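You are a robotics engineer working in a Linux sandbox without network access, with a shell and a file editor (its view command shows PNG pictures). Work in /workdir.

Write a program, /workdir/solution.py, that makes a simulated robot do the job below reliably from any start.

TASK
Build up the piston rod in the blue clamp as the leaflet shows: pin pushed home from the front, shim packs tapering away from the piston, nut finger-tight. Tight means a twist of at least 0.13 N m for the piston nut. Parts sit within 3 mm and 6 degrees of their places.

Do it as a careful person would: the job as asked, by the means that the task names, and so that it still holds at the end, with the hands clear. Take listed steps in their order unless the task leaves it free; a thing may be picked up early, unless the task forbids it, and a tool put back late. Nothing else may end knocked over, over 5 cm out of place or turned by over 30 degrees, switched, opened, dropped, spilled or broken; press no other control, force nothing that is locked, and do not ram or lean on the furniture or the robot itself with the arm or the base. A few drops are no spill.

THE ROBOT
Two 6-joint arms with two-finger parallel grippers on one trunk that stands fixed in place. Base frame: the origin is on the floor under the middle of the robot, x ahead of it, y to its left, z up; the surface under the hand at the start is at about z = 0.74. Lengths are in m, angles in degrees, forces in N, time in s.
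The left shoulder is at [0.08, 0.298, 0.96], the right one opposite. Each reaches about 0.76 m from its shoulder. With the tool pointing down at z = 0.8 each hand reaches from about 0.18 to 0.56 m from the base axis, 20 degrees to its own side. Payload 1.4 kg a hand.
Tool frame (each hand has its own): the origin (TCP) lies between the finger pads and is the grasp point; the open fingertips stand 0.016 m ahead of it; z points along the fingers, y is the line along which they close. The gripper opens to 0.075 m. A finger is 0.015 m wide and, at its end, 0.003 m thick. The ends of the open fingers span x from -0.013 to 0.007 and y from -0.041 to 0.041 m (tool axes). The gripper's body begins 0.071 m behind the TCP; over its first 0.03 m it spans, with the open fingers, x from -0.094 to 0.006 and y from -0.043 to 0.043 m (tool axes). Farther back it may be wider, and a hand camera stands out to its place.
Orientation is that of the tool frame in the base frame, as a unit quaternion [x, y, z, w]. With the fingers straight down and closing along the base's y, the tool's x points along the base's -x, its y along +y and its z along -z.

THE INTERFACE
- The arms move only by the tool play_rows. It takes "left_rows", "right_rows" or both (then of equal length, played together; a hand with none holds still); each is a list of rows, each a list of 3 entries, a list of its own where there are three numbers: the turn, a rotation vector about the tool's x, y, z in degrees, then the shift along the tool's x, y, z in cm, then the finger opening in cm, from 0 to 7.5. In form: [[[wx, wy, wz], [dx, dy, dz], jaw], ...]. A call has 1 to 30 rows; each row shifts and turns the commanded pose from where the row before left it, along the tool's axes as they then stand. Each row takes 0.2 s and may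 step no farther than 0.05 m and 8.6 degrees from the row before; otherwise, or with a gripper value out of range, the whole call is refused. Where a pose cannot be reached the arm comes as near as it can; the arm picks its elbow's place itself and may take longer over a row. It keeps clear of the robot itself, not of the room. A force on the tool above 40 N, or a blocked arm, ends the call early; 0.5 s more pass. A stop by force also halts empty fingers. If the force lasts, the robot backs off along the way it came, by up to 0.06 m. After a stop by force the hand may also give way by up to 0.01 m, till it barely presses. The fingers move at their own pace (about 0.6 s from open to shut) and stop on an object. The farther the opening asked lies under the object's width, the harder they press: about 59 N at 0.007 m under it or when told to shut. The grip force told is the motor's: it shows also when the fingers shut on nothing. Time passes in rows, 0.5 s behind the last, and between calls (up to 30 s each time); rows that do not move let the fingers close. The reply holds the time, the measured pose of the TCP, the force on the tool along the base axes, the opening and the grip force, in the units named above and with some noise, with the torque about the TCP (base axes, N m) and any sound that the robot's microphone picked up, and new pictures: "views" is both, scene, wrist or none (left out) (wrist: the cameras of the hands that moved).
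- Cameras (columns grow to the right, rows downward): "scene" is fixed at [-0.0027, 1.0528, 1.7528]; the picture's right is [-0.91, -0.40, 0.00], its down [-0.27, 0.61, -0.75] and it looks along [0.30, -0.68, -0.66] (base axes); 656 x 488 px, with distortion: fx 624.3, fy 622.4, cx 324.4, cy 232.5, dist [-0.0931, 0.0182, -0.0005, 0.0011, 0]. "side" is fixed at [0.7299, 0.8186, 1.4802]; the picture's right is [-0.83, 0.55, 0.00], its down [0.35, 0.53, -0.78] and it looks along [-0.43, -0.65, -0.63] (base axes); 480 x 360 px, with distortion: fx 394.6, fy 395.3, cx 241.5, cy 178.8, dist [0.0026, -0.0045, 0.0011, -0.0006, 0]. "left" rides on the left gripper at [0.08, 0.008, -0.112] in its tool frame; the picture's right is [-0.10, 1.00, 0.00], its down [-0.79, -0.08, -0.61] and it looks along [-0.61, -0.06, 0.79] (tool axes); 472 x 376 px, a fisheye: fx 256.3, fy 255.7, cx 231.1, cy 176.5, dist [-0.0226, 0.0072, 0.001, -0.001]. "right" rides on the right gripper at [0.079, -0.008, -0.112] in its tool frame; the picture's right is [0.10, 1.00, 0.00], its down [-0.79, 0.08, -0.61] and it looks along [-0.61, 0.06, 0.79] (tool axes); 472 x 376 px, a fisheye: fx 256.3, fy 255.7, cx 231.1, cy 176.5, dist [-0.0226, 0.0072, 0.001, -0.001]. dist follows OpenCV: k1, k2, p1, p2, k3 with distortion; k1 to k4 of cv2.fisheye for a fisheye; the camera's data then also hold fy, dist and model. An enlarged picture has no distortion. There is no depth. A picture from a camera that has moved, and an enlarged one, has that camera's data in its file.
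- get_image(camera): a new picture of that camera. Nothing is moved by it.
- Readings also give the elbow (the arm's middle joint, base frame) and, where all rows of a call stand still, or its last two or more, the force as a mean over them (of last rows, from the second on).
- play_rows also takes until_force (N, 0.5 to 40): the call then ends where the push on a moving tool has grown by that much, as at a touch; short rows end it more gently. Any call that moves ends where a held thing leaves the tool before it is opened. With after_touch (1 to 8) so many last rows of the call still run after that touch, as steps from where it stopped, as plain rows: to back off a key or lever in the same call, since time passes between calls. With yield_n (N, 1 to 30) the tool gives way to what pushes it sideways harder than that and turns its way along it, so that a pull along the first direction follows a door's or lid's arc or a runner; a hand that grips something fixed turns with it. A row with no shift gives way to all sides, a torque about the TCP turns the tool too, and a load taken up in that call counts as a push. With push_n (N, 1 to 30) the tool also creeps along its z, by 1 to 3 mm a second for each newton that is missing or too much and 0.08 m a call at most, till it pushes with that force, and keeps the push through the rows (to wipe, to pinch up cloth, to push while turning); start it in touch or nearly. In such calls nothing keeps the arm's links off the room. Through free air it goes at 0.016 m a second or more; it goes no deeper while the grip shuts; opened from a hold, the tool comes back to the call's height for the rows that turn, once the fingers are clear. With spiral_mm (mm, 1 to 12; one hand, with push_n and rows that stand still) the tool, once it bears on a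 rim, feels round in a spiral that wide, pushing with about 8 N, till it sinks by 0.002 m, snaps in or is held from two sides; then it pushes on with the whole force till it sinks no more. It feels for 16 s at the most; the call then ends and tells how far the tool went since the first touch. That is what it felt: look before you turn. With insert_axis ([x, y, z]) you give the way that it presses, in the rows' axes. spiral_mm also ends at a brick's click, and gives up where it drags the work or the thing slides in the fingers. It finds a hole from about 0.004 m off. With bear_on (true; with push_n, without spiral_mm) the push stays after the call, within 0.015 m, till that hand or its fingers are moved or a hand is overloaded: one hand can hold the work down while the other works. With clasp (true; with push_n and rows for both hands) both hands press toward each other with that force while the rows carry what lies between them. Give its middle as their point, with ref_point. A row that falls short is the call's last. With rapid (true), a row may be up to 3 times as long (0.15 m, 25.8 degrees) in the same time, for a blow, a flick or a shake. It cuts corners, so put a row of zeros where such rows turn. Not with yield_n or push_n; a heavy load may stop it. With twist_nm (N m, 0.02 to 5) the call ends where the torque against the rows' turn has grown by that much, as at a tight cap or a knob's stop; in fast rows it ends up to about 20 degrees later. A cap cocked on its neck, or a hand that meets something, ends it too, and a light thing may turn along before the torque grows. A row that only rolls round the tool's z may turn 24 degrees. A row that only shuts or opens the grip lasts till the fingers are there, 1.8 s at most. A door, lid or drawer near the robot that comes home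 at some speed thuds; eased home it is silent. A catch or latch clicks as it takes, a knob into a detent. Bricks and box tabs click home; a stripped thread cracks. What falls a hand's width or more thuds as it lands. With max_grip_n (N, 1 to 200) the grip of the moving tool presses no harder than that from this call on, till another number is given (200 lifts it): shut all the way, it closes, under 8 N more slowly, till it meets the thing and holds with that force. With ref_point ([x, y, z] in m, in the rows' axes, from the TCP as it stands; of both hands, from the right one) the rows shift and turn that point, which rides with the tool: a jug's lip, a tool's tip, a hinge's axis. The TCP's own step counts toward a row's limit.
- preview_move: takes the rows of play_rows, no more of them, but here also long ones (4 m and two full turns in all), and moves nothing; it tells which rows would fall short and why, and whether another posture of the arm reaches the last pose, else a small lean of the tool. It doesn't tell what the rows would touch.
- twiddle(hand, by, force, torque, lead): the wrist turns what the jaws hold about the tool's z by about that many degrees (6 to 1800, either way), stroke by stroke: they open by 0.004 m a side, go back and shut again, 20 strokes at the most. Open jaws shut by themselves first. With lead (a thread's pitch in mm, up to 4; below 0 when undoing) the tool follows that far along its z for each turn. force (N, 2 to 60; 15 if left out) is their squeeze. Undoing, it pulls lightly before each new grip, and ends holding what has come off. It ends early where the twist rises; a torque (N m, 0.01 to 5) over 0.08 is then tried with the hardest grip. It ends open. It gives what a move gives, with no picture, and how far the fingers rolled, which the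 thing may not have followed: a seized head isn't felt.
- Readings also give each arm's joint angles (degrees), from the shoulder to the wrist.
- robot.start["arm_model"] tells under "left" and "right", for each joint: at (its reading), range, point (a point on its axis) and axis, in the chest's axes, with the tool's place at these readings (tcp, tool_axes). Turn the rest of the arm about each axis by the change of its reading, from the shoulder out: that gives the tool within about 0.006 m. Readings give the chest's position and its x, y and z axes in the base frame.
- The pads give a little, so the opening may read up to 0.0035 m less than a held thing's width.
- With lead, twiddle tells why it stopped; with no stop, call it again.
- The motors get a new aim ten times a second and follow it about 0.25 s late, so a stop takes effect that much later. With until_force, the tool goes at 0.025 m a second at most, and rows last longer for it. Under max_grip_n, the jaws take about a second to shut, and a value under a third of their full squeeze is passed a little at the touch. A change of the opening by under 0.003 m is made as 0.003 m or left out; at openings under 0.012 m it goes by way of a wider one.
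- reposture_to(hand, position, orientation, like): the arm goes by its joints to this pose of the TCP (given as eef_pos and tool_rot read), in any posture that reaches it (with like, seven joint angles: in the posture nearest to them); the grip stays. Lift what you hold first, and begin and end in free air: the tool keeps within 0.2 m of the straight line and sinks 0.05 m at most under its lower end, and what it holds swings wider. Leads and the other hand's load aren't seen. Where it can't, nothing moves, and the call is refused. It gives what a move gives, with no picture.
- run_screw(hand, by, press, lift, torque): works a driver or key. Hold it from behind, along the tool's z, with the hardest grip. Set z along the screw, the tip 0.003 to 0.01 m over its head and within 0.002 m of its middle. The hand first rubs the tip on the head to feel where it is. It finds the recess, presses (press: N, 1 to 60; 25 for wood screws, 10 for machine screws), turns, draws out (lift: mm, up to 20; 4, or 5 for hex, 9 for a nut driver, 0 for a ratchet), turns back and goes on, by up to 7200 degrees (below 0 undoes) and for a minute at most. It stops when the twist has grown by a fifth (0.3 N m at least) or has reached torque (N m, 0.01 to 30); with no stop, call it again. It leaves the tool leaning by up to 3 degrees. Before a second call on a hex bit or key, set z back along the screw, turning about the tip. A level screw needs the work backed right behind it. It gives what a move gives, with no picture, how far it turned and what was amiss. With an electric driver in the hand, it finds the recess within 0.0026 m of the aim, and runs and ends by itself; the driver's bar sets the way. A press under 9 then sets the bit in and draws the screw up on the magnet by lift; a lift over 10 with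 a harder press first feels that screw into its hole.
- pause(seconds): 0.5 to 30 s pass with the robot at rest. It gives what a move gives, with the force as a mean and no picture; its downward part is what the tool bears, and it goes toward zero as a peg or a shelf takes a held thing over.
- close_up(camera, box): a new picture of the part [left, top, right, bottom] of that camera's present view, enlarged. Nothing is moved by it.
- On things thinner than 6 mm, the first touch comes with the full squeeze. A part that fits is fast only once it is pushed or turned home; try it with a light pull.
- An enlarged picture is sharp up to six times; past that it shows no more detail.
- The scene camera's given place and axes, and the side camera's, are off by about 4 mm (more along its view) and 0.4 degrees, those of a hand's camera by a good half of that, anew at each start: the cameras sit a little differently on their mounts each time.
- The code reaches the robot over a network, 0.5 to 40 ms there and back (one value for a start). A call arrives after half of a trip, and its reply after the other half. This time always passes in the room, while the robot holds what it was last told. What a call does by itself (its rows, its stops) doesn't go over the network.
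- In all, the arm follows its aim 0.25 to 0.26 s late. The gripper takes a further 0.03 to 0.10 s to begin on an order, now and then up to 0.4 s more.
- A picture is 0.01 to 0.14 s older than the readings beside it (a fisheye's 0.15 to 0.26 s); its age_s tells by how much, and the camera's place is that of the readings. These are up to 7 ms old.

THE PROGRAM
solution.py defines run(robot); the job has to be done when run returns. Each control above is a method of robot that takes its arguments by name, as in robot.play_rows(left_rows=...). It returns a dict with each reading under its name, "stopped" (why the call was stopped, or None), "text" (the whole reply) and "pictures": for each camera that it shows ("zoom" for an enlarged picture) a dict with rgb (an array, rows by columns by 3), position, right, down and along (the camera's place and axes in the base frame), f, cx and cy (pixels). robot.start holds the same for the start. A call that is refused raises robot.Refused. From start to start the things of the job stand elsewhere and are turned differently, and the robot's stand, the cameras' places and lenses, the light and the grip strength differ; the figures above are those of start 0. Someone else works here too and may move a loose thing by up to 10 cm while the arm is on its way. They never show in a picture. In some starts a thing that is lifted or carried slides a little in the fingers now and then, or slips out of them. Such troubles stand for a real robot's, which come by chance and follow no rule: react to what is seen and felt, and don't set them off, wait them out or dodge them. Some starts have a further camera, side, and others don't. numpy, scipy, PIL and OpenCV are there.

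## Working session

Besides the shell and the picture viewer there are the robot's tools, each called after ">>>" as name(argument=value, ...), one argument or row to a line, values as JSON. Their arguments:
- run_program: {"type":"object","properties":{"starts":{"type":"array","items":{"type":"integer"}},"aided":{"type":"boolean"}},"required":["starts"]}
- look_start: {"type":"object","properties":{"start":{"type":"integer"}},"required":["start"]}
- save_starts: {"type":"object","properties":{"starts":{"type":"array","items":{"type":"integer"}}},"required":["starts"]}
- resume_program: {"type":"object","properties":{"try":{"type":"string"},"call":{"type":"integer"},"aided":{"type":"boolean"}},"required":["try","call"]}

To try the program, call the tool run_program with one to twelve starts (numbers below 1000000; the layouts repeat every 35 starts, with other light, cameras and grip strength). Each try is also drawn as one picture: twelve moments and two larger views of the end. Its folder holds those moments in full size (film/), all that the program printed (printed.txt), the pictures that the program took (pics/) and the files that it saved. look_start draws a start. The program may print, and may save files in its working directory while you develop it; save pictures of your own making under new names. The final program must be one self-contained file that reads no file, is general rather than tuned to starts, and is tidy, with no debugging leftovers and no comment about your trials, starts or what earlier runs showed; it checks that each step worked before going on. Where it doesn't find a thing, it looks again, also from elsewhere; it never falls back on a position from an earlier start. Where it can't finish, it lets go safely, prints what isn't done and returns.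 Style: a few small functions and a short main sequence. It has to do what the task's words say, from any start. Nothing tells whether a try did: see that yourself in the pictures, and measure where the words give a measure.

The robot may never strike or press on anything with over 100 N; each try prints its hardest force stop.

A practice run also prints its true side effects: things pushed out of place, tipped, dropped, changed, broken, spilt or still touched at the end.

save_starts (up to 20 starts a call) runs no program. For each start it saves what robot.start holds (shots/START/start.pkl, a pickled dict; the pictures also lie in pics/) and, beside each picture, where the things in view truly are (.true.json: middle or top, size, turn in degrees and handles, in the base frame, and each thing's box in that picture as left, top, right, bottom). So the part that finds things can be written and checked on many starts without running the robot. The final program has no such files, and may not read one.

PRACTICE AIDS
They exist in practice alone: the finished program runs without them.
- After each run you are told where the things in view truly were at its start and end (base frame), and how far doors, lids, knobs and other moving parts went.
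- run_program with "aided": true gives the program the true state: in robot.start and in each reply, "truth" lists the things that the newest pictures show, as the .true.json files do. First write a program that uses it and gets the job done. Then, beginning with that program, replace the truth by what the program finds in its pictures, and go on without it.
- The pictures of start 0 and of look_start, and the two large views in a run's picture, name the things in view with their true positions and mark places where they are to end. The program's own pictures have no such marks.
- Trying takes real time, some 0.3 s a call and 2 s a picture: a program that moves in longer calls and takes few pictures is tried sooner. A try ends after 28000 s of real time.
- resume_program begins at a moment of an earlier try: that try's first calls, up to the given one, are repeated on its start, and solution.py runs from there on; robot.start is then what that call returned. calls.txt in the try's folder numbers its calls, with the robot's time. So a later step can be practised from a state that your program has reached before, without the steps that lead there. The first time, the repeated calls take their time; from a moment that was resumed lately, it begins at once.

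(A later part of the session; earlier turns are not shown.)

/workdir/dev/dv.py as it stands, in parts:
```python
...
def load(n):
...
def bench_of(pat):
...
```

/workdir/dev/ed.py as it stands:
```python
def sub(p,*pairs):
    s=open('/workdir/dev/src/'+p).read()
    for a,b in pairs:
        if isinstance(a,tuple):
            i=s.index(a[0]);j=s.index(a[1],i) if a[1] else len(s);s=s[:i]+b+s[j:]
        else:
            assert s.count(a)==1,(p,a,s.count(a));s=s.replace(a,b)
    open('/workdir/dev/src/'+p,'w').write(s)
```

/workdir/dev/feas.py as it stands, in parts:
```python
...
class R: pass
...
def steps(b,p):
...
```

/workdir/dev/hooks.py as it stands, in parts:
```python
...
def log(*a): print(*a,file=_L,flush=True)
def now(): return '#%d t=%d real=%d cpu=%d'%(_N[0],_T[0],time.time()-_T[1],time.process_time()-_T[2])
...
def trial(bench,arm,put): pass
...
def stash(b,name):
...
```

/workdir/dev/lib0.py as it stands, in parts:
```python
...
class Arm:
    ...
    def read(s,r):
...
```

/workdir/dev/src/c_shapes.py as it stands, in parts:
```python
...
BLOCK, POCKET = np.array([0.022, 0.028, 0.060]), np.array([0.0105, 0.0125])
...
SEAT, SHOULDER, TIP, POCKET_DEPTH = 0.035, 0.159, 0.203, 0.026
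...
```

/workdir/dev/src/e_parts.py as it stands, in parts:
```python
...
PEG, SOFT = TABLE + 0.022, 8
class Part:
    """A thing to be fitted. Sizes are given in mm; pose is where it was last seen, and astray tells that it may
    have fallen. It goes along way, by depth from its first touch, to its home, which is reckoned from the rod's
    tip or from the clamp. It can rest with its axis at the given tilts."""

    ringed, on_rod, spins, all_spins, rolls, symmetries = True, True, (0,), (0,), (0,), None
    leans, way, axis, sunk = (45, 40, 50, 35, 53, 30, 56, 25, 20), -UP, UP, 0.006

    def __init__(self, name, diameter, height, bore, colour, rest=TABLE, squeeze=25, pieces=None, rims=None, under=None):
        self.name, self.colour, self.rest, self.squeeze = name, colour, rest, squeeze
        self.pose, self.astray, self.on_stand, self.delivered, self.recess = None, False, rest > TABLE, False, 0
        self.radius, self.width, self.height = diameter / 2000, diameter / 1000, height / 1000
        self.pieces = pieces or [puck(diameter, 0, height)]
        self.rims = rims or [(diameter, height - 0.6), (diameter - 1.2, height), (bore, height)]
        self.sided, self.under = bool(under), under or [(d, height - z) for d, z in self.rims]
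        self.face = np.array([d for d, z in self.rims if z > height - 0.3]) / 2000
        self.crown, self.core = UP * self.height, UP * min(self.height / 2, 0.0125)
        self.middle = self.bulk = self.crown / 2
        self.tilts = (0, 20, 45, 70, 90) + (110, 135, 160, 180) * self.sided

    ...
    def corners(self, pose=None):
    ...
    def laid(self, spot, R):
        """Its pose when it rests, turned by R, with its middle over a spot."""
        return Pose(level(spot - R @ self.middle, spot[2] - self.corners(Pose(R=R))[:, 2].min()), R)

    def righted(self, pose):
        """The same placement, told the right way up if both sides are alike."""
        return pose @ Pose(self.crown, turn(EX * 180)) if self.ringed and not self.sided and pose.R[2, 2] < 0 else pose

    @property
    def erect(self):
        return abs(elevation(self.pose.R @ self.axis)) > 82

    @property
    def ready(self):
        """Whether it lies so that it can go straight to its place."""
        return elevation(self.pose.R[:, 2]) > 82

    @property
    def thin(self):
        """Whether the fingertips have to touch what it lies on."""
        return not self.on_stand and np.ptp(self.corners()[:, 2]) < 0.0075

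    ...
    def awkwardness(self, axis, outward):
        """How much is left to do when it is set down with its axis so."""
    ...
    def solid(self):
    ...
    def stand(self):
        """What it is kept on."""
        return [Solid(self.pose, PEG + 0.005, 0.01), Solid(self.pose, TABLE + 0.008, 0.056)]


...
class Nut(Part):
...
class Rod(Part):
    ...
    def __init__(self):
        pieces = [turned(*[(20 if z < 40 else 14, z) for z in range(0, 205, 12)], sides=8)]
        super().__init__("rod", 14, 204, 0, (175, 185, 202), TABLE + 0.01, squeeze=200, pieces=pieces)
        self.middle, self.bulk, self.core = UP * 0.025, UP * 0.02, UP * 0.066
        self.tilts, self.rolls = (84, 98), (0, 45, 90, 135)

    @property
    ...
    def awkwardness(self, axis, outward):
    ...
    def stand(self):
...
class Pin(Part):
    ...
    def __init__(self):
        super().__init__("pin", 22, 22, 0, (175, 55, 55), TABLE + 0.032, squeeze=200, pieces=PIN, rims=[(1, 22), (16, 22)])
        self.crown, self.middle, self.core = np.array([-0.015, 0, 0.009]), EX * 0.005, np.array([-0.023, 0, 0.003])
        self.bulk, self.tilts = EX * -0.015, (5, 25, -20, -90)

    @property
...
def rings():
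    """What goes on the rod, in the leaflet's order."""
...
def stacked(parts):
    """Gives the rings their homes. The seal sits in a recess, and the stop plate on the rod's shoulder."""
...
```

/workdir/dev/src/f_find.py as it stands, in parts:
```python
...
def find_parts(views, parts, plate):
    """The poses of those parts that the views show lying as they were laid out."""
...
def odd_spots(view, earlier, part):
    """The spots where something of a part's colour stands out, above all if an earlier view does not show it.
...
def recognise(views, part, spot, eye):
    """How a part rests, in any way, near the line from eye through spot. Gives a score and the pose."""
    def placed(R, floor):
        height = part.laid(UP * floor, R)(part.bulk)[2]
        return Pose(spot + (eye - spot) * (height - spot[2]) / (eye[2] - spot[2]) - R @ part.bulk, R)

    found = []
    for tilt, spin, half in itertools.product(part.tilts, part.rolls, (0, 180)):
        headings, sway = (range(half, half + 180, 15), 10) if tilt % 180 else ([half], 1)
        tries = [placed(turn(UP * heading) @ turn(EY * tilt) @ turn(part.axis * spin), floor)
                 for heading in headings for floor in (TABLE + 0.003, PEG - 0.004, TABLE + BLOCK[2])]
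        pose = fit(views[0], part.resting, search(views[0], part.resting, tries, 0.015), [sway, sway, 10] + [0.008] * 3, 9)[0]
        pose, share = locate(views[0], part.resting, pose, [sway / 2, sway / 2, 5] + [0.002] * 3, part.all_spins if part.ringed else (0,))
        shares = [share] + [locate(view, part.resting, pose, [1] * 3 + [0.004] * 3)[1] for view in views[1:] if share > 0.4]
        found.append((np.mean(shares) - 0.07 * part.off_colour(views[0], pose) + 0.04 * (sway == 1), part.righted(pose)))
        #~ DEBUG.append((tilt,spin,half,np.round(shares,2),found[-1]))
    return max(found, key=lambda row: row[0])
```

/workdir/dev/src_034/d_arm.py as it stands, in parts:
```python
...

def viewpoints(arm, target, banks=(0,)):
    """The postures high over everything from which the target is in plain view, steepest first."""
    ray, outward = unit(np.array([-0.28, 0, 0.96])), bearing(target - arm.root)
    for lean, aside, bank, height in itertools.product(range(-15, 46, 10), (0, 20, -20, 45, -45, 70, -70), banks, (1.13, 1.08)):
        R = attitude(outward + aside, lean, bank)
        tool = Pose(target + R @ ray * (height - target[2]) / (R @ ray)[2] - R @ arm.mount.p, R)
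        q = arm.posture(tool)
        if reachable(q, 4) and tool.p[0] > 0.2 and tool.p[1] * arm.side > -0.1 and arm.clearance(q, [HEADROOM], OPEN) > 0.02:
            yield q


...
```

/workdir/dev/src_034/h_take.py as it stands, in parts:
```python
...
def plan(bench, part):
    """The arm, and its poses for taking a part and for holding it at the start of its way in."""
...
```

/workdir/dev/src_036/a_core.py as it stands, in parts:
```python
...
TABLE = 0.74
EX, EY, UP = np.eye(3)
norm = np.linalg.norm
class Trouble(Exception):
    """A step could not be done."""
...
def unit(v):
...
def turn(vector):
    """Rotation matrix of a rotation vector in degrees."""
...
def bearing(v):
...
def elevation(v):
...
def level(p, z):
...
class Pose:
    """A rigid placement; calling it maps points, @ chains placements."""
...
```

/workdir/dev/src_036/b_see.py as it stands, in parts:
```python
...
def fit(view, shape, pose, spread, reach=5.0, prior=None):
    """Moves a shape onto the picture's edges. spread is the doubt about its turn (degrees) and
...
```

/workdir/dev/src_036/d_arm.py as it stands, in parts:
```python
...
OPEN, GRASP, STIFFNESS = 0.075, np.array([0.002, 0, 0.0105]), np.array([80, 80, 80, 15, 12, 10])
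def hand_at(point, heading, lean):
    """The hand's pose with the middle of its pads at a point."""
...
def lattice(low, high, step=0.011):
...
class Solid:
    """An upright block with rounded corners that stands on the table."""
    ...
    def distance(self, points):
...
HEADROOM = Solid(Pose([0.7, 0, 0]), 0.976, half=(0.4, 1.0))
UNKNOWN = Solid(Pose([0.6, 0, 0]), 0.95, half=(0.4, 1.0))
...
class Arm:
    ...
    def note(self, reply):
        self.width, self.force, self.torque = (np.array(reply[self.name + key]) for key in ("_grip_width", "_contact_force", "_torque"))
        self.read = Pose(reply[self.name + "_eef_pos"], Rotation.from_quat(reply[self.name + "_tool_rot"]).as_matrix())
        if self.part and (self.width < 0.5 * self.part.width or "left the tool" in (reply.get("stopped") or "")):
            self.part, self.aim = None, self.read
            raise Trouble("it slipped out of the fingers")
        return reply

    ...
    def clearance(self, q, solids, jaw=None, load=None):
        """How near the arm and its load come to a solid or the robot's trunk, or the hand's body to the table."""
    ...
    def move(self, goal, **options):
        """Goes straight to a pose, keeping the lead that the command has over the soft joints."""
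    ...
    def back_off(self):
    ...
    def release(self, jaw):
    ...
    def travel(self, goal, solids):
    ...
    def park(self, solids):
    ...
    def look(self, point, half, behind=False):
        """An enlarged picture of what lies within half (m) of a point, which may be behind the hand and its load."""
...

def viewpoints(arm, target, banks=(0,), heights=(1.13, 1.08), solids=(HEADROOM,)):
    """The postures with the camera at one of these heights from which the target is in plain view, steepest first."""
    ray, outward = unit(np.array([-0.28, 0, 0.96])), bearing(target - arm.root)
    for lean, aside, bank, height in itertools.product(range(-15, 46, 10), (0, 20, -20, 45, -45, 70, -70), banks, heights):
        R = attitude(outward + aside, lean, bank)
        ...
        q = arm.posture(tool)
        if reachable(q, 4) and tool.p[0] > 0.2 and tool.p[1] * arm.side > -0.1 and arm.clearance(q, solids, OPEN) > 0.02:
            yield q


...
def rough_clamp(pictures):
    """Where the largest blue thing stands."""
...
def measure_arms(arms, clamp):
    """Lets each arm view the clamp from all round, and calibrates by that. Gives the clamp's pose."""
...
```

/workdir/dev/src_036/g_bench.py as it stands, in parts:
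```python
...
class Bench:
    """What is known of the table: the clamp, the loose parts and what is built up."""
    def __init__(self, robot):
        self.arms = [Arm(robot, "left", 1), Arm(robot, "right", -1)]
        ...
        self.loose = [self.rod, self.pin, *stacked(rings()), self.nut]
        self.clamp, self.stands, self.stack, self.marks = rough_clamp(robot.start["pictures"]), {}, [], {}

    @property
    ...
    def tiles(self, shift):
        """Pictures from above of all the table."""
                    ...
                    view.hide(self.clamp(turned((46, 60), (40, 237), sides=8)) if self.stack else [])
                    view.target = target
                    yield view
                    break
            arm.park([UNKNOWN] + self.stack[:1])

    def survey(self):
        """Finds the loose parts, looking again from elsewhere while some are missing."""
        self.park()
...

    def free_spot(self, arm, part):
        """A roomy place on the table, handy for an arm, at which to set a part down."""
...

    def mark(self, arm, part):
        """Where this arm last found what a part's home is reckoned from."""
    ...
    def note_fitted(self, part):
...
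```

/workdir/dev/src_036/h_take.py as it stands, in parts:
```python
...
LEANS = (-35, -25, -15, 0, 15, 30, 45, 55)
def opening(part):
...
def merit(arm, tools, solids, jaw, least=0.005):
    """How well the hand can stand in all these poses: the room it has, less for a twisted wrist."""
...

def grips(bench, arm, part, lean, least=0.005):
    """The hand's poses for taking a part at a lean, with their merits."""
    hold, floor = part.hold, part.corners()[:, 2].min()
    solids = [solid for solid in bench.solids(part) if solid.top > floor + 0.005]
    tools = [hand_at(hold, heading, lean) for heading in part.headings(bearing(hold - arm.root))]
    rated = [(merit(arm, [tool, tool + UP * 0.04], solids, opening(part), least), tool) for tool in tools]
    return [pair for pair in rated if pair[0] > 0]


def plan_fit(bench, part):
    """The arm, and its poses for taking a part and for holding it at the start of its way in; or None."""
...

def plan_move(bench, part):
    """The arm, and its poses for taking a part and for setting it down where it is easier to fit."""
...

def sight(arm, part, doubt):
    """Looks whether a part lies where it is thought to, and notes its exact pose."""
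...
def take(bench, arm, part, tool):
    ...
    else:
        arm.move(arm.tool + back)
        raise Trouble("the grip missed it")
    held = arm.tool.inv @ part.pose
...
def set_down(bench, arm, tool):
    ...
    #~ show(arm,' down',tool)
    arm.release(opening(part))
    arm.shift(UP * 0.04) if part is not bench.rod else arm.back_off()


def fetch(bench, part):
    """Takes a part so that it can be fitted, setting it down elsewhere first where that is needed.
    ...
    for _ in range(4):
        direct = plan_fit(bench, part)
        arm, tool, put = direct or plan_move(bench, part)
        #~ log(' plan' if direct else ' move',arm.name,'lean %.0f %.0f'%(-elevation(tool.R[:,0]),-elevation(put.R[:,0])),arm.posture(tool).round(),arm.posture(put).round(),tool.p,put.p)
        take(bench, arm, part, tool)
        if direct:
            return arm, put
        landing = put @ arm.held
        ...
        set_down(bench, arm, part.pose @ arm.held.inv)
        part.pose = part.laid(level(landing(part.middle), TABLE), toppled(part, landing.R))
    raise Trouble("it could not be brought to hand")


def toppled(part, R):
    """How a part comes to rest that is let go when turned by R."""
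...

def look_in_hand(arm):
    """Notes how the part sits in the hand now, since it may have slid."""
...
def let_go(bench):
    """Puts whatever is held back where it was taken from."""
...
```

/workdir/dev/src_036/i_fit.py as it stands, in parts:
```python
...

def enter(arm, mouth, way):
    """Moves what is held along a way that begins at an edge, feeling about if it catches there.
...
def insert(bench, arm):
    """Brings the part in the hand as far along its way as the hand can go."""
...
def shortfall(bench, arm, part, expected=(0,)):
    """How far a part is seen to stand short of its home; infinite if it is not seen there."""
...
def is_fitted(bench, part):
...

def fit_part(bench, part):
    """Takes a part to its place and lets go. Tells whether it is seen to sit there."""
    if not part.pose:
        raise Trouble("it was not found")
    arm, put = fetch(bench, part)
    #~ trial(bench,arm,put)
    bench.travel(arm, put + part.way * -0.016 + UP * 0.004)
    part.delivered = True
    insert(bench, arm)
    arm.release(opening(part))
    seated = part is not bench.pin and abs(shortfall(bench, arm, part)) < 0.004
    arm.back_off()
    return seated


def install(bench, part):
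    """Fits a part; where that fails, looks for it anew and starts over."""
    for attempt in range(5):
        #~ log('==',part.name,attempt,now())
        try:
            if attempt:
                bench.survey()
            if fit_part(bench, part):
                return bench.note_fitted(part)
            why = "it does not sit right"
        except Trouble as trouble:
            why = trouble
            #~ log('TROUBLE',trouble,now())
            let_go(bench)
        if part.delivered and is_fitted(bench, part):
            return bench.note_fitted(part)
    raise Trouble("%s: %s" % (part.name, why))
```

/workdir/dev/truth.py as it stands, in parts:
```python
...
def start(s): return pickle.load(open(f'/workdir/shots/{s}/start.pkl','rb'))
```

```bash
cd /workdir/dev; cat > /tmp/e.py <<'E'
import sys;sys.path.insert(0,'/workdir/dev')
from ed import sub
sub('f_find.py',
(("    found = []\n","        pose = fit(views[0]"),'''    found, step = [], min(15, 0.25 / min(part.span, 0.085))
    for tilt, spin, half in itertools.product(part.tilts, part.rolls, (0, 180)):
        headings, sway = (np.arange(half, half + 180, step), 10) if tilt % 180 else ([half], 1)
        tries = [placed(turn(UP * heading) @ turn(EY * tilt) @ turn(part.axis * spin), floor)
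                 for heading in headings for floor in part.floors]
'''))
sub('e_parts.py',
("    leans, way, axis, sunk = (45, 40, 50, 35, 53, 30, 56, 25, 20), -UP, UP, 0.006\n","    leans, way, axis, sunk = (45, 40, 50, 35, 53, 30, 56, 25, 20), -UP, UP, 0.006\n    floors = (TABLE + 0.003, PEG - 0.004, TABLE + BLOCK[2])\n"),
("    @property\n    def erect","""    @property
    def span(self):
        return norm(self.corners(Pose(-self.bulk)), axis=1).max()

    @property
    def erect"""),
("        self.tilts, self.rolls = (84, 98), (0, 45, 90, 135)\n","        self.tilts, self.rolls, self.floors = (90,), (0, 90), (TABLE + 0.005,)\n"),
("        self.bulk, self.tilts = EX * -0.015, (5, 25, -20, -90)\n","        self.bulk, self.tilts, self.floors = EX * -0.015, (5, 25, -20, -90), self.floors[:2]\n"),
("        return [Solid(self.pose, PEG + 0.005, 0.01), Solid(self.pose, TABLE + 0.008, 0.056)]","        return [Solid(self.pose, PEG + 0.005, 0.008)]"),
("        return not self.on_stand and np.ptp","        return not self.on_stand and np.ptp"),
)
sub('d_arm.py',
("            self.part, self.aim = None, self.read\n","            self.part.astray = True\n            self.part, self.aim = None, self.read\n"),
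("def viewpoints(arm, target, banks=(0,), heights=(1.13, 1.08), solids=(HEADROOM,)):\n    \"\"\"The postures with the camera at one of these heights from which the target is in plain view, steepest first.\"\"\"",
 "def viewpoints(arm, target, banks=(0,)):\n    \"\"\"The postures, high above the table, from which the target is in plain view, steepest first.\"\"\""),
("banks, heights):","banks, (1.13, 1.08)):"),("arm.clearance(q, solids, OPEN) > 0.02","arm.clearance(q, [HEADROOM], OPEN) > 0.02"))
sub('g_bench.py',
("        self.clamp, self.stands, self.stack, self.marks = rough_clamp(robot.start[\"pictures\"]), {}, [], {}\n",
 "        self.clamp, self.stack = rough_clamp(robot.start[\"pictures\"]), []\n        self.stands, self.marks, self.first_views = {}, {}, {}\n"),
(("    def survey","    def free_spot"),'''    def close_looks(self, point, half):
        """Enlarged pictures of a point, each from another direction."""
        sights = []
        for arm in sorted(self.arms, key=lambda arm: norm(point - arm.root)):
            for tool in map(arm.pose_at, viewpoints(arm, point)):
                sight = unit(point - (tool @ arm.mount).p)
                if all(sight @ other < 0.93 for other in sights):
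                    sights.append(sight)
                    self.travel(arm, tool)
                    #~ TAG[0]='near'
                    yield arm.look(point, half, True)

    def seek(self, part, views):
        """The pose of a part that may have fallen anywhere, or None."""
        spots = sorted((row for view in views for row in odd_spots(view, self.first_views[tuple(view.target)], part)),
                       key=lambda row: -row[0])
        if part.pose and part is not self.rod:
            spots.insert(1, (0, part.pose(part.bulk), part.pose.p + UP))
        others = [other.pose(other.bulk) for other in self.loose if other.pose and other is not part]
        best, tried, part.on_stand = (0.55, None), [], False
        for weight, spot, eye in spots:
            if best[0] < 0.72 and len(tried) < 6 and all(norm((spot - other)[:2]) > 0.016 for other in tried + others):
                tried.append(spot)
                looks = list(itertools.islice(self.close_looks(spot, min(0.04 + part.span, 0.1)), 2))
                score, pose = recognise(looks, part, spot, eye) if looks else best
                #~ log(' seek w %.2f'%weight,spot,len(looks),'score %.2f'%score,pose and (pose(part.middle),'tilt %.0f'%(90-elevation(pose.R@part.axis))),now())
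                if score > best[0] and all(norm((pose(part.bulk) - other)[:2]) > 0.006 for other in others):
                    best = score, pose
        return best[1]

    def survey(self):
        """Finds the loose parts, looking again from elsewhere while some are missing."""
        self.park()
        views, first, sought = [], self.loose[0], [part for part in self.loose if part is not self.rod and not part.astray]
        for shift in ([0, 0, 0], [-0.07, 0.09, 0]):
            views += self.tiles(shift)
            found = find_parts(views, sought, self.plate)
            #~ log('survey',now(),'missing',[p.name for p in sought if p not in found],{p.name:(P.p.round(3).tolist()) for p,P in found.items() if p.pose and norm(p.pose.p-P.p)>.008})
            for part in sought:
                part.pose = found.get(part)
            self.note_stands()
            if first.astray or not (first.pose or first is self.rod):
                first.pose, first.astray = self.seek(first, views), True
                self.park()
            if first is self.rod and not (first.astray and first.pose) and self.pin.pose:
                first.pose, first.on_stand, first.astray = self.pin.pose @ self.pin.socket, True, False
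            if all(part.pose for part in self.loose):
                break

    def note_stands(self):
        self.stands.update({part: part.stand() for part in self.loose if part.pose and part.on_stand})
        pegs = [stand[0].pose.p[:2] for part, stand in self.stands.items() if part.ringed]
        if len(pegs) > 2:
            middle, size, angle = cv2.minAreaRect(np.float32(pegs))
            self.stands["board"] = [Solid(Pose(level(middle, 0), turn(UP * angle)), TABLE + 0.01, half=np.array(size) / 2 + 0.03)]

'''),
("for part, stand in self.stands.items() if part.ringed]","for stand in self.stands.values() if stand and stand[0].top > PEG]"),
("                    view.target = target\n","                    view.target = target\n                    self.first_views.setdefault(tuple(target), view)\n"),
)
sub('h_take.py',
("        arm.move(arm.tool + back)\n","        part.astray = True\n        arm.move(arm.tool + back)\n"),
("""    hold, floor = part.hold, part.corners()[:, 2].min()
    solids = [solid for solid in bench.solids(part) if solid.top > floor + 0.005]
""","""    hold, floor = part.hold, part.corners()[:, 2].min()
    solids = [solid for solid in bench.solids(part) if solid.top > floor + 0.006 or solid.distance(level(hold, 0)[None]) > -0.002]
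"""),
("for heading in part.headings(bearing(hold - arm.root))]\n    rated","for heading in part.headings(bearing(hold - arm.root))]\n    rated"),
("    return [pair for pair in rated if pair[0] > 0]","    return [pair for pair in rated if pair[0] > 0 and not (part.thin and lean < 0)]"),
)
sub('i_fit.py',
(("def fit_part",None),'''def fit_part(bench, part):
    """Takes a part to its place and lets go. Tells whether it is seen to sit there."""
    arm, put = fetch(bench, part)
    #~ trial(bench,arm,put)
    bench.travel(arm, put + part.way * -0.016 + UP * 0.004)
    insert(bench, arm)
    part.delivered = part.astray = True
    arm.release(opening(part))
    seated = part is not bench.pin and abs(shortfall(bench, arm, part)) < 0.004
    arm.back_off()
    return seated or is_fitted(bench, part)


def install(bench, part):
    """Fits a part; where that fails, looks for it anew and starts over."""
    for attempt in range(6):
        #~ log('==',part.name,attempt,now())
        try:
            if attempt:
                let_go(bench)
                part.astray |= attempt > 1 and part.on_rod
                bench.survey()
            if fit_part(bench, part) if part.pose else is_fitted(bench, part):
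                return bench.note_fitted(part)
            why = "it does not sit right" if part.pose else "it was not found"
        except Trouble as trouble:
            why = trouble
        #~ log('TROUBLE',why,now())
    raise Trouble("%s: %s" % (part.name, why))


'''),
("    part.delivered = part.astray = True\n    arm.release(opening(part))\n","    arm.release(opening(part))\n    part.astray = True\n"))
sub('e_parts.py',("self.on_stand, self.delivered, self.recess = None, False, rest > TABLE, False, 0","self.on_stand, self.recess = None, False, rest > TABLE, 0"))
E
python3 /tmp/e.py; grep -n "delivered" src/*; cat feas.py
```

```text
from t_tiles import *
import json
C=json.load(open('clamps.json'))
class R: pass
def layout(s,shift=np.zeros(3)):
    r=R();r.start=start(s);b=Bench(r);P=places(s);P['nut washer']=P['small black washer']
    P['rod']=P['pin']@Pin.socket
    b.loose.remove(b.nut);b.clamp=b.clamp+shift
    for p in b.loose:
        p.pose=P[p.name]+shift
        if p.on_stand:b.stands[p]=p.stand()
    return b
ln=lambda t:round(-elevation(t.R[:,0]))
def steps(b,p):
    o=''
    for k in range(4):
        d=plan_fit(b,p)
        if d:return o+d[0].name[0]+('%d'%ln(d[2]) if ln(d[2])!=45 else '')
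        try:a,tk,put=plan_move(b,p)
        except Trouble:return o+'%s:NONE(%.2f,%.2f)'%(p.name,*p.pose.p[:2])
        o+='[%s %s%d>%d]'%(p.name if not k else '',a.name[0],ln(tk),ln(put));L=put@tk.inv@p.pose;p.on_stand=False;p.pose=p.laid(level(L(p.middle),TABLE),toppled(p,L.R))
    return o+'LOOP'
if __name__=='__main__':
  for s in map(int,sys.argv[1:]):
    b=layout(s,np.array([-.008,0,0]));out=[];t=time.time()
    for p in list(b.loose):
        out.append(steps(b,p));b.note_fitted(p)
    print(s,b.clamp.p[:2],' '.join(out),'t %.0f'%(time.time()-t),flush=True)
```

```bash
cd /workdir/dev; sed -i 's/        if p.on_stand:b.stands\[p\]=p.stand()//; s/^    return b$/    b.note_stands();return b/' feas.py; cat > t_plan.py <<'E'
from feas import *
import dv
def fallen_bench(run,name):
    o=bench_of(f'{run}/state_first.pk');b=object.__new__(Bench);b.__dict__.update(o.__dict__)
    b.rod,b.pin,b.nut=Rod(),Pin(),Nut();b.loose=[b.rod,b.pin,*stacked(rings()),b.nut];b.stands={};b.stack=[];b.marks={}
    for p,q in zip(b.loose,o.loose):p.pose=q.pose
    b.note_stands()
    while b.loose[0].name!=name:b.note_fitted(b.loose[0])
    return b,b.loose[0]
if __name__=='__main__':
  for f in sorted(glob.glob('/workdir/tmp/rec??.pk')):
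    n=int(f[-5:-3])
    if (n%2!=int(sys.argv[1]) if len(sys.argv)<3 else str(n) not in sys.argv[2:]):continue
    run,r,name,sc,p,R=pickle.load(open(f,'rb'))
    if sc<.55 or name=='rod':continue
    b,part=fallen_bench(run,name);part.pose=Pose(p,R);part.astray=True;part.on_stand=False;t=time.time()
    print(n,run[9:],name[:12],part.pose(part.middle).round(2),'%.0f'%(90-elevation(R@part.axis)),steps(b,part).replace(name,''),flush=True)
E
export OMP_NUM_THREADS=1; time (python3 t_plan.py 0 > /workdir/tmp/o0 & python3 t_plan.py 1 > /workdir/tmp/o1; wait); sort -n /workdir/tmp/o0 /workdir/tmp/o1
```

```text
2 13 medium silve [ 0.44 -0.1   0.75] 0 l25
3 13 large blue s [ 0.52 -0.22  0.75] 1 r40
5 13 seal head [0.48 0.17 0.75] 3 l40
6 13 spring [ 0.3  -0.15  0.74] 89 [ r45>-35]l
7 13 seal keeper [ 0.49 -0.06  0.74] 13 [ r15>0]l
8 13 small blue s [0.39 0.04 0.76] 83 [ r45>-35]l
9 13 bump washer [ 0.51 -0.02  0.74] 0 r40
10 17 pin [0.28 0.17 0.75] 94 [ r-25>-15][ r0>0][ r0>0][ r0>0]LOOP
12 17 end cover [0.49 0.39 0.75] 0 l
13 17 spring [0.29 0.   0.75] 89 [ l-15>45]l
15 2 spring colla [0.48 0.49 0.75] 0 l
16 2 small blue s [0.53 0.11 0.81] 90 :NONE(0.53,0.11)
17 2 medium silve [ 0.38 -0.12  0.75] 0 l
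18 2 spring [0.4  0.15 0.75] 1 l
19 2 end cover [0.41 0.1  0.75] 0 l
20 2 large silver [ 0.53 -0.04  0.74] 19 [ r30>45]l
21 2 bump washer [0.52 0.06 0.75] 23 [ r45>15]l
22 2 rod seal [0.52 0.16 0.81] 0 :NONE(0.52,0.16)
24 2 seal head [0.68 0.21 0.76] 90 :NONE(0.67,0.20)
25 2 seal keeper [ 0.44 -0.14  0.76] 22 [ l30>15]l
26 20 rod seal [ 0.45 -0.2   0.75] 4 l50
27 20 spring [0.47 0.34 0.75] 1 :NONE(0.47,0.34)
28 20 stop plate [ 0.4  -0.23  0.74] 0 :NONE(0.40,-0.23)
29 20 small blue s [ 0.49 -0.09  0.74] 0 l
30 20 seal head [0.32 0.14 0.75] 152 :NONE(0.31,0.14)
31 20 bump rubber [0.41 0.43 0.75] 109 [ l0>15][ l55>-35]l
32 20 large blue s [ 0.42 -0.07  0.74] 0 r40
33 20 end cover [0.28 0.14 0.75] 153 :NONE(0.27,0.14)
34 20 seal keeper [0.48 0.08 0.74] 1 r
35 20 large silver [ 0.43 -0.07  0.74] 0 r40
38 26 bump rubber [0.55 0.25 0.75] 1 l35
39 26 piston [0.49 0.19 0.75] 2 l
40 26 large blue s [ 0.52 -0.04  0.74] 0 l
41 26 medium silve [0.48 0.08 0.8 ] 0 :NONE(0.48,0.08)
42 26 small blue s [ 0.56 -0.12  0.75] 0 :NONE(0.56,-0.12)
43 26 end cover [0.36 0.05 0.75] 1 l
44 26 seal keeper [ 0.44 -0.08  0.75] 0 l
46 26 spring [0.47 0.1  0.81] 89 :NONE(0.48,0.09)
47 26 large silver [0.5  0.04 0.76] 9 :NONE(0.50,0.04)
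48 26 stop plate [ 0.51 -0.2   0.76] 39 [ r55>15]r
49 28 piston [0.36 0.06 0.75] 0 l
50 28 seal keeper [ 0.42 -0.08  0.74] 0 r
52 28 medium silve [ 0.44 -0.    0.75] 0 l
53 28 large silver [ 0.49 -0.08  0.74] 1 r40
54 31 pin [0.39 0.11 0.75] 91 [ l-25>-15]l22
55 31 small blue s [ 0.47 -0.06  0.75] 0 r
56 31 seal keeper [ 0.43 -0.15  0.74] 0 r
57 31 end cover [ 0.47 -0.16  0.74] 5 r
58 31 bump washer [ 0.48 -0.11  0.74] 1 r
59 31 large blue s [ 0.45 -0.2   0.74] 11 :NONE(0.45,-0.20)
60 31 medium silve [ 0.38 -0.22  0.75] 0 l40
61 31 large silver [ 0.45 -0.12  0.74] 2 r
62 31 stop plate [ 0.49 -0.12  0.74] 5 r
63 31 spring [0.2  0.07 0.74] 89 [ l-35>45]r
64 6 bump rubber [0.29 0.45 0.75] 108 [ l0>-15][ l55>-35]l
65 6 bump washer [ 0.37 -0.09  0.74] 0 r
66 6 large silver [ 0.4  -0.22  0.75] 0 l
67 6 spring [0.29 0.1  0.74] 89 [ l0>45]l
68 6 stop plate [ 0.42 -0.03  0.75] 17 :NONE(0.42,-0.03)
real	1m3.506s
user	1m47.784s
sys	0m0.229s
```

```bash
cd /workdir/dev; cat > /tmp/e.py <<'E'
import sys;sys.path.insert(0,'/workdir/dev')
from ed import sub
sub('e_parts.py',
("        return abs(elevation(self.pose.R @ self.axis)) > 82\n","        return abs(elevation(self.pose.R @ self.axis)) > 60\n"),
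("        return not self.on_stand and np.ptp(self.corners()[:, 2]) < 0.0075","        return not self.on_stand and self.height < 0.0075 and self.erect"),
)
sub('g_bench.py',
(("    def free_spot","    def mark"),'''    def free_spot(self, arms, part):
        """A roomy place on the table, handy for some arms, at which to set a part down."""
        spots = lattice([0.3, -0.4, TABLE], [0.5, 0.55, TABLE], 0.02)
        room = np.min([solid.distance(spots) for solid in self.solids(part)], 0)
        effort = np.max([abs(norm((spots - arm.root)[:, :2], axis=1) - 0.36) for arm in arms], 0)
        return spots[np.argmax(np.minimum(room, 0.08 + part.height / 2) - 0.3 * effort - 0.06 * norm(spots - part.pose.p, axis=1))]

'''))
sub('h_take.py',
(("def grips","def plan_fit"),'''def obstacles(bench, part):
    """The solids round a part, without the one that it lies on."""
    hold = part.hold
    return [solid for solid in bench.solids(part)
            if solid.top > hold[2] + 0.012 or solid.distance(level(hold, 0)[None]) > -0.002]


def grips(bench, arm, part, lean, least=0.005):
    """The hand's poses for taking a part at a lean, with their merits."""
    hold, solids = part.hold, obstacles(bench, part)
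    tools = [hand_at(hold, heading, lean) for heading in part.headings(bearing(hold - arm.root))]
    rated = [(merit(arm, [tool, tool + UP * 0.04], solids, opening(part), least), tool) for tool in tools]
    return [pair for pair in rated if pair[0] > 0 and not (part.thin and lean < 0)]


'''),
(("def plan_move","def sight"),'''def moves(bench, part, arm, fitter):
    """The ways in which an arm can set a part down for the arm that is to fit it: rows of score, arm and its two poses."""
    spot = bench.free_spot([arm, fitter], part)
    outward, axis, solids = bearing(spot - fitter.root), part.pose.R @ part.axis, bench.solids(part)
    puts = [hand_at(spot + UP * 0.012, heading, lean) for heading in range(-180, 180, 15) for lean in LEANS]
    puts = [(merit(arm, [put, put + UP * 0.04], solids, opening(part)), put) for put in puts]
    takes = [take for lean in LEANS for take in grips(bench, arm, part, lean, -0.002)]
    return [(1000 * (a + b) - part.awkwardness(put.R @ take.R.T @ axis, outward), arm, take, Pose(spot, put.R))
            for a, take in takes for b, put in puts if b > 0]


def plan_move(bench, part):
    """The arm, and its poses for taking a part and for setting it down where it is easier to fit; or None."""
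    plans, pose = [], part.pose
    for arms in itertools.product(bench.arms, repeat=2):
        for score, arm, take, put in sorted(moves(bench, part, *arms), key=lambda move: move[0])[-1:]:
            landing = part.laid(put.p, put.R @ take.R.T @ pose.R)
            part.pose = toppled(part, landing)
            plans.append((bool(plan_fit(bench, part)), score, (arm, take, landing @ pose.inv @ take)))
            part.pose = pose
    return max(plans, key=lambda plan: plan[:2])[2] if plans else None


def toppled(part, pose):
    """How a part comes to rest on the table when it is let go in a pose."""
    axis = pose.R @ part.axis
    rise = 90 * np.round(elevation(axis) / 90) if part.sided or not part.on_rod else 90 * np.sign(axis[2])
    R = turn(unit(np.cross(axis, UP) + 1e-9) * (rise - elevation(axis))) @ pose.R
    return part.righted(part.laid(level(pose(part.middle), TABLE), R))


'''),
(("def toppled(part, R)","def look_in_hand"),""),
("        part.pose = part.laid(level(landing(part.middle), TABLE), toppled(part, landing.R))\n","        part.pose = toppled(part, part.pose)\n"),
)
E
python3 /tmp/e.py; python3 - <<'E'
s=open('/workdir/dev/feas.py').read()
s=s.replace("""        try:a,tk,put=plan_move(b,p)
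        except Trouble:return""","""        try:a,tk,put=plan_move(b,p)
        except TypeError:return""").replace("p.pose=p.laid(level(L(p.middle),TABLE),toppled(p,L.R))","p.pose=toppled(p,L)")
open('/workdir/dev/feas.py','w').write(s)
E
export OMP_NUM_THREADS=1; time (python3 t_plan.py 0 > /workdir/tmp/o0 & python3 t_plan.py 1 > /workdir/tmp/o1; wait); sort -n /workdir/tmp/o0 /workdir/tmp/o1 | grep "\[ [lr]\|NONE"
```

```text
6 13 spring [ 0.3  -0.15  0.74] 89 [ r45>-35]l
7 13 seal keeper [ 0.49 -0.06  0.74] 13 [ l30>15]l
8 13 small blue s [0.39 0.04 0.76] 83 [ r45>-35]l
10 17 pin [0.28 0.17 0.75] 94 [ l0>0]r38
13 17 spring [0.29 0.   0.75] 89 [ l-15>45]l
16 2 small blue s [0.53 0.11 0.81] 90 :NONE(0.53,0.11)
20 2 large silver [ 0.53 -0.04  0.74] 19 [ r30>45]l
21 2 bump washer [0.52 0.06 0.75] 23 [ r45>15]l
22 2 rod seal [0.52 0.16 0.81] 0 [ l45>45]l
24 2 seal head [0.68 0.21 0.76] 90 :NONE(0.67,0.20)
25 2 seal keeper [ 0.44 -0.14  0.76] 22 [ l30>15]l
30 20 seal head [0.32 0.14 0.75] 152 [ l55>-35][ l55>-35]l
31 20 bump rubber [0.41 0.43 0.75] 109 [ l0>15][ r45>-35]r
33 20 end cover [0.28 0.14 0.75] 153 [ r45>-35][ r45>-35]r
41 26 medium silve [0.48 0.08 0.8 ] 0 :NONE(0.48,0.08)
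42 26 small blue s [ 0.56 -0.12  0.75] 0 [ r15>15]r
46 26 spring [0.47 0.1  0.81] 89 :NONE(0.48,0.09)
47 26 large silver [0.5  0.04 0.76] 9 [ r45>45]r
48 26 stop plate [ 0.51 -0.2   0.76] 39 [ r55>15]r
54 31 pin [0.39 0.11 0.75] 91 [ r30>30]l22
59 31 large blue s [ 0.45 -0.2   0.74] 11 [ r0>0]l
63 31 spring [0.2  0.07 0.74] 89 [ l-25>45]r
64 6 bump rubber [0.29 0.45 0.75] 108 [ l0>-15][ l45>-35]l
67 6 spring [0.29 0.1  0.74] 89 [ l0>45]l
68 6 stop plate [ 0.42 -0.03  0.75] 17 [ l0>-15]l
real	1m40.502s
user	3m13.299s
sys	0m0.169s
```

```bash
cd /workdir/dev; cat > /tmp/e.py <<'E'
import sys;sys.path.insert(0,'/workdir/dev')
from ed import sub
sub('h_take.py',
("""        direct = plan_fit(bench, part)
        arm, tool, put = direct or plan_move(bench, part)
""","""        direct = plan_fit(bench, part)
        plan = direct or plan_move(bench, part)
        if not plan:
            raise Trouble("it lies out of reach")
        arm, tool, put = plan
"""))
E
python3 /tmp/e.py; cat > z5.py <<'E'
NAMES={'spring':'top-out spring','piston':'banded piston','rod':'eyed piston rod','pin':'clamp pin'}
COUNT,P_DROP,P_PIN,P_ROD=5,1.,.3,0
_rng=[None];_dropped=set()
def trial(bench,arm,put):
    part=arm.part
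    if part in _dropped or _rng[0].uniform()>(P_ROD if part is bench.rod else P_PIN if part is bench.pin else P_DROP):_dropped.add(part);return
    _dropped.add(part)
    for other in bench.arms:
        if other is not arm:other.park(bench.solids())
    DROP[0]=_rng[0].uniform(.1,.9)
_seek=Bench.seek
def _seek2(self,part,views):
    for t in TRUTH.values():
        if t['name']==NAMES.get(part.name,part.name) or ('shim' in part.name and 'shim' in t['name'] and abs(t['size'][0]-part.width)<.0007):log(' truth',t['centre'],t['tilt'],t['foot_top_z'])
    stash(self,'seek%d'%_N[0]);return _seek(self,part,views)
Bench.seek=_seek2
_survey=Bench.survey
def _survey2(self):TRUTH.clear();_survey(self)
Bench.survey=_survey2
def build(bench):
    bench.arms[1].park([UNKNOWN])
    bench.clamp = measure_arms(bench.arms, bench.clamp)
    bench.survey();rng=_rng[0]=np.random.default_rng(int(bench.clamp.p[0]*1e6))
    rest=bench.loose[2:];chosen=[rest[k] for k in sorted(rng.permutation(len(rest))[:COUNT])];top=SEAT;last=None;low=rest[:8]
    for part in bench.loose[:2]+chosen:
        if time.time()-_T[1]>LIMIT:break
        if part.on_rod and part is not bench.nut:
            part.recess*=bool(last and last.name=='seal head')
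            if part not in low:top=max(top,SHOULDER)
            top-=part.recess;part.home,part.depth=Pose(UP*(top-TIP)),TIP-top
        bench.loose.remove(part);bench.loose.insert(0,part)
        try:
            install(bench,part);log('DONE',part.name,now())
            if part.on_rod:top+=part.height;last=part
        except Trouble as t:
            log('FAILED',t,now());let_go(bench)
            if part is bench.rod:raise
            bench.loose.remove(part)
LIMIT=2400
E
sed -i 's/for attempt in range(6):/for attempt in range(ATTEMPTS):/' src/i_fit.py; sed -i 's/^def enter(arm, mouth, way):/ATTEMPTS = 6\n\n\n&/' src/i_fit.py; echo "ATTEMPTS=4" >> z5.py; python3 build.py z5.py
```

```text
(no output)
```

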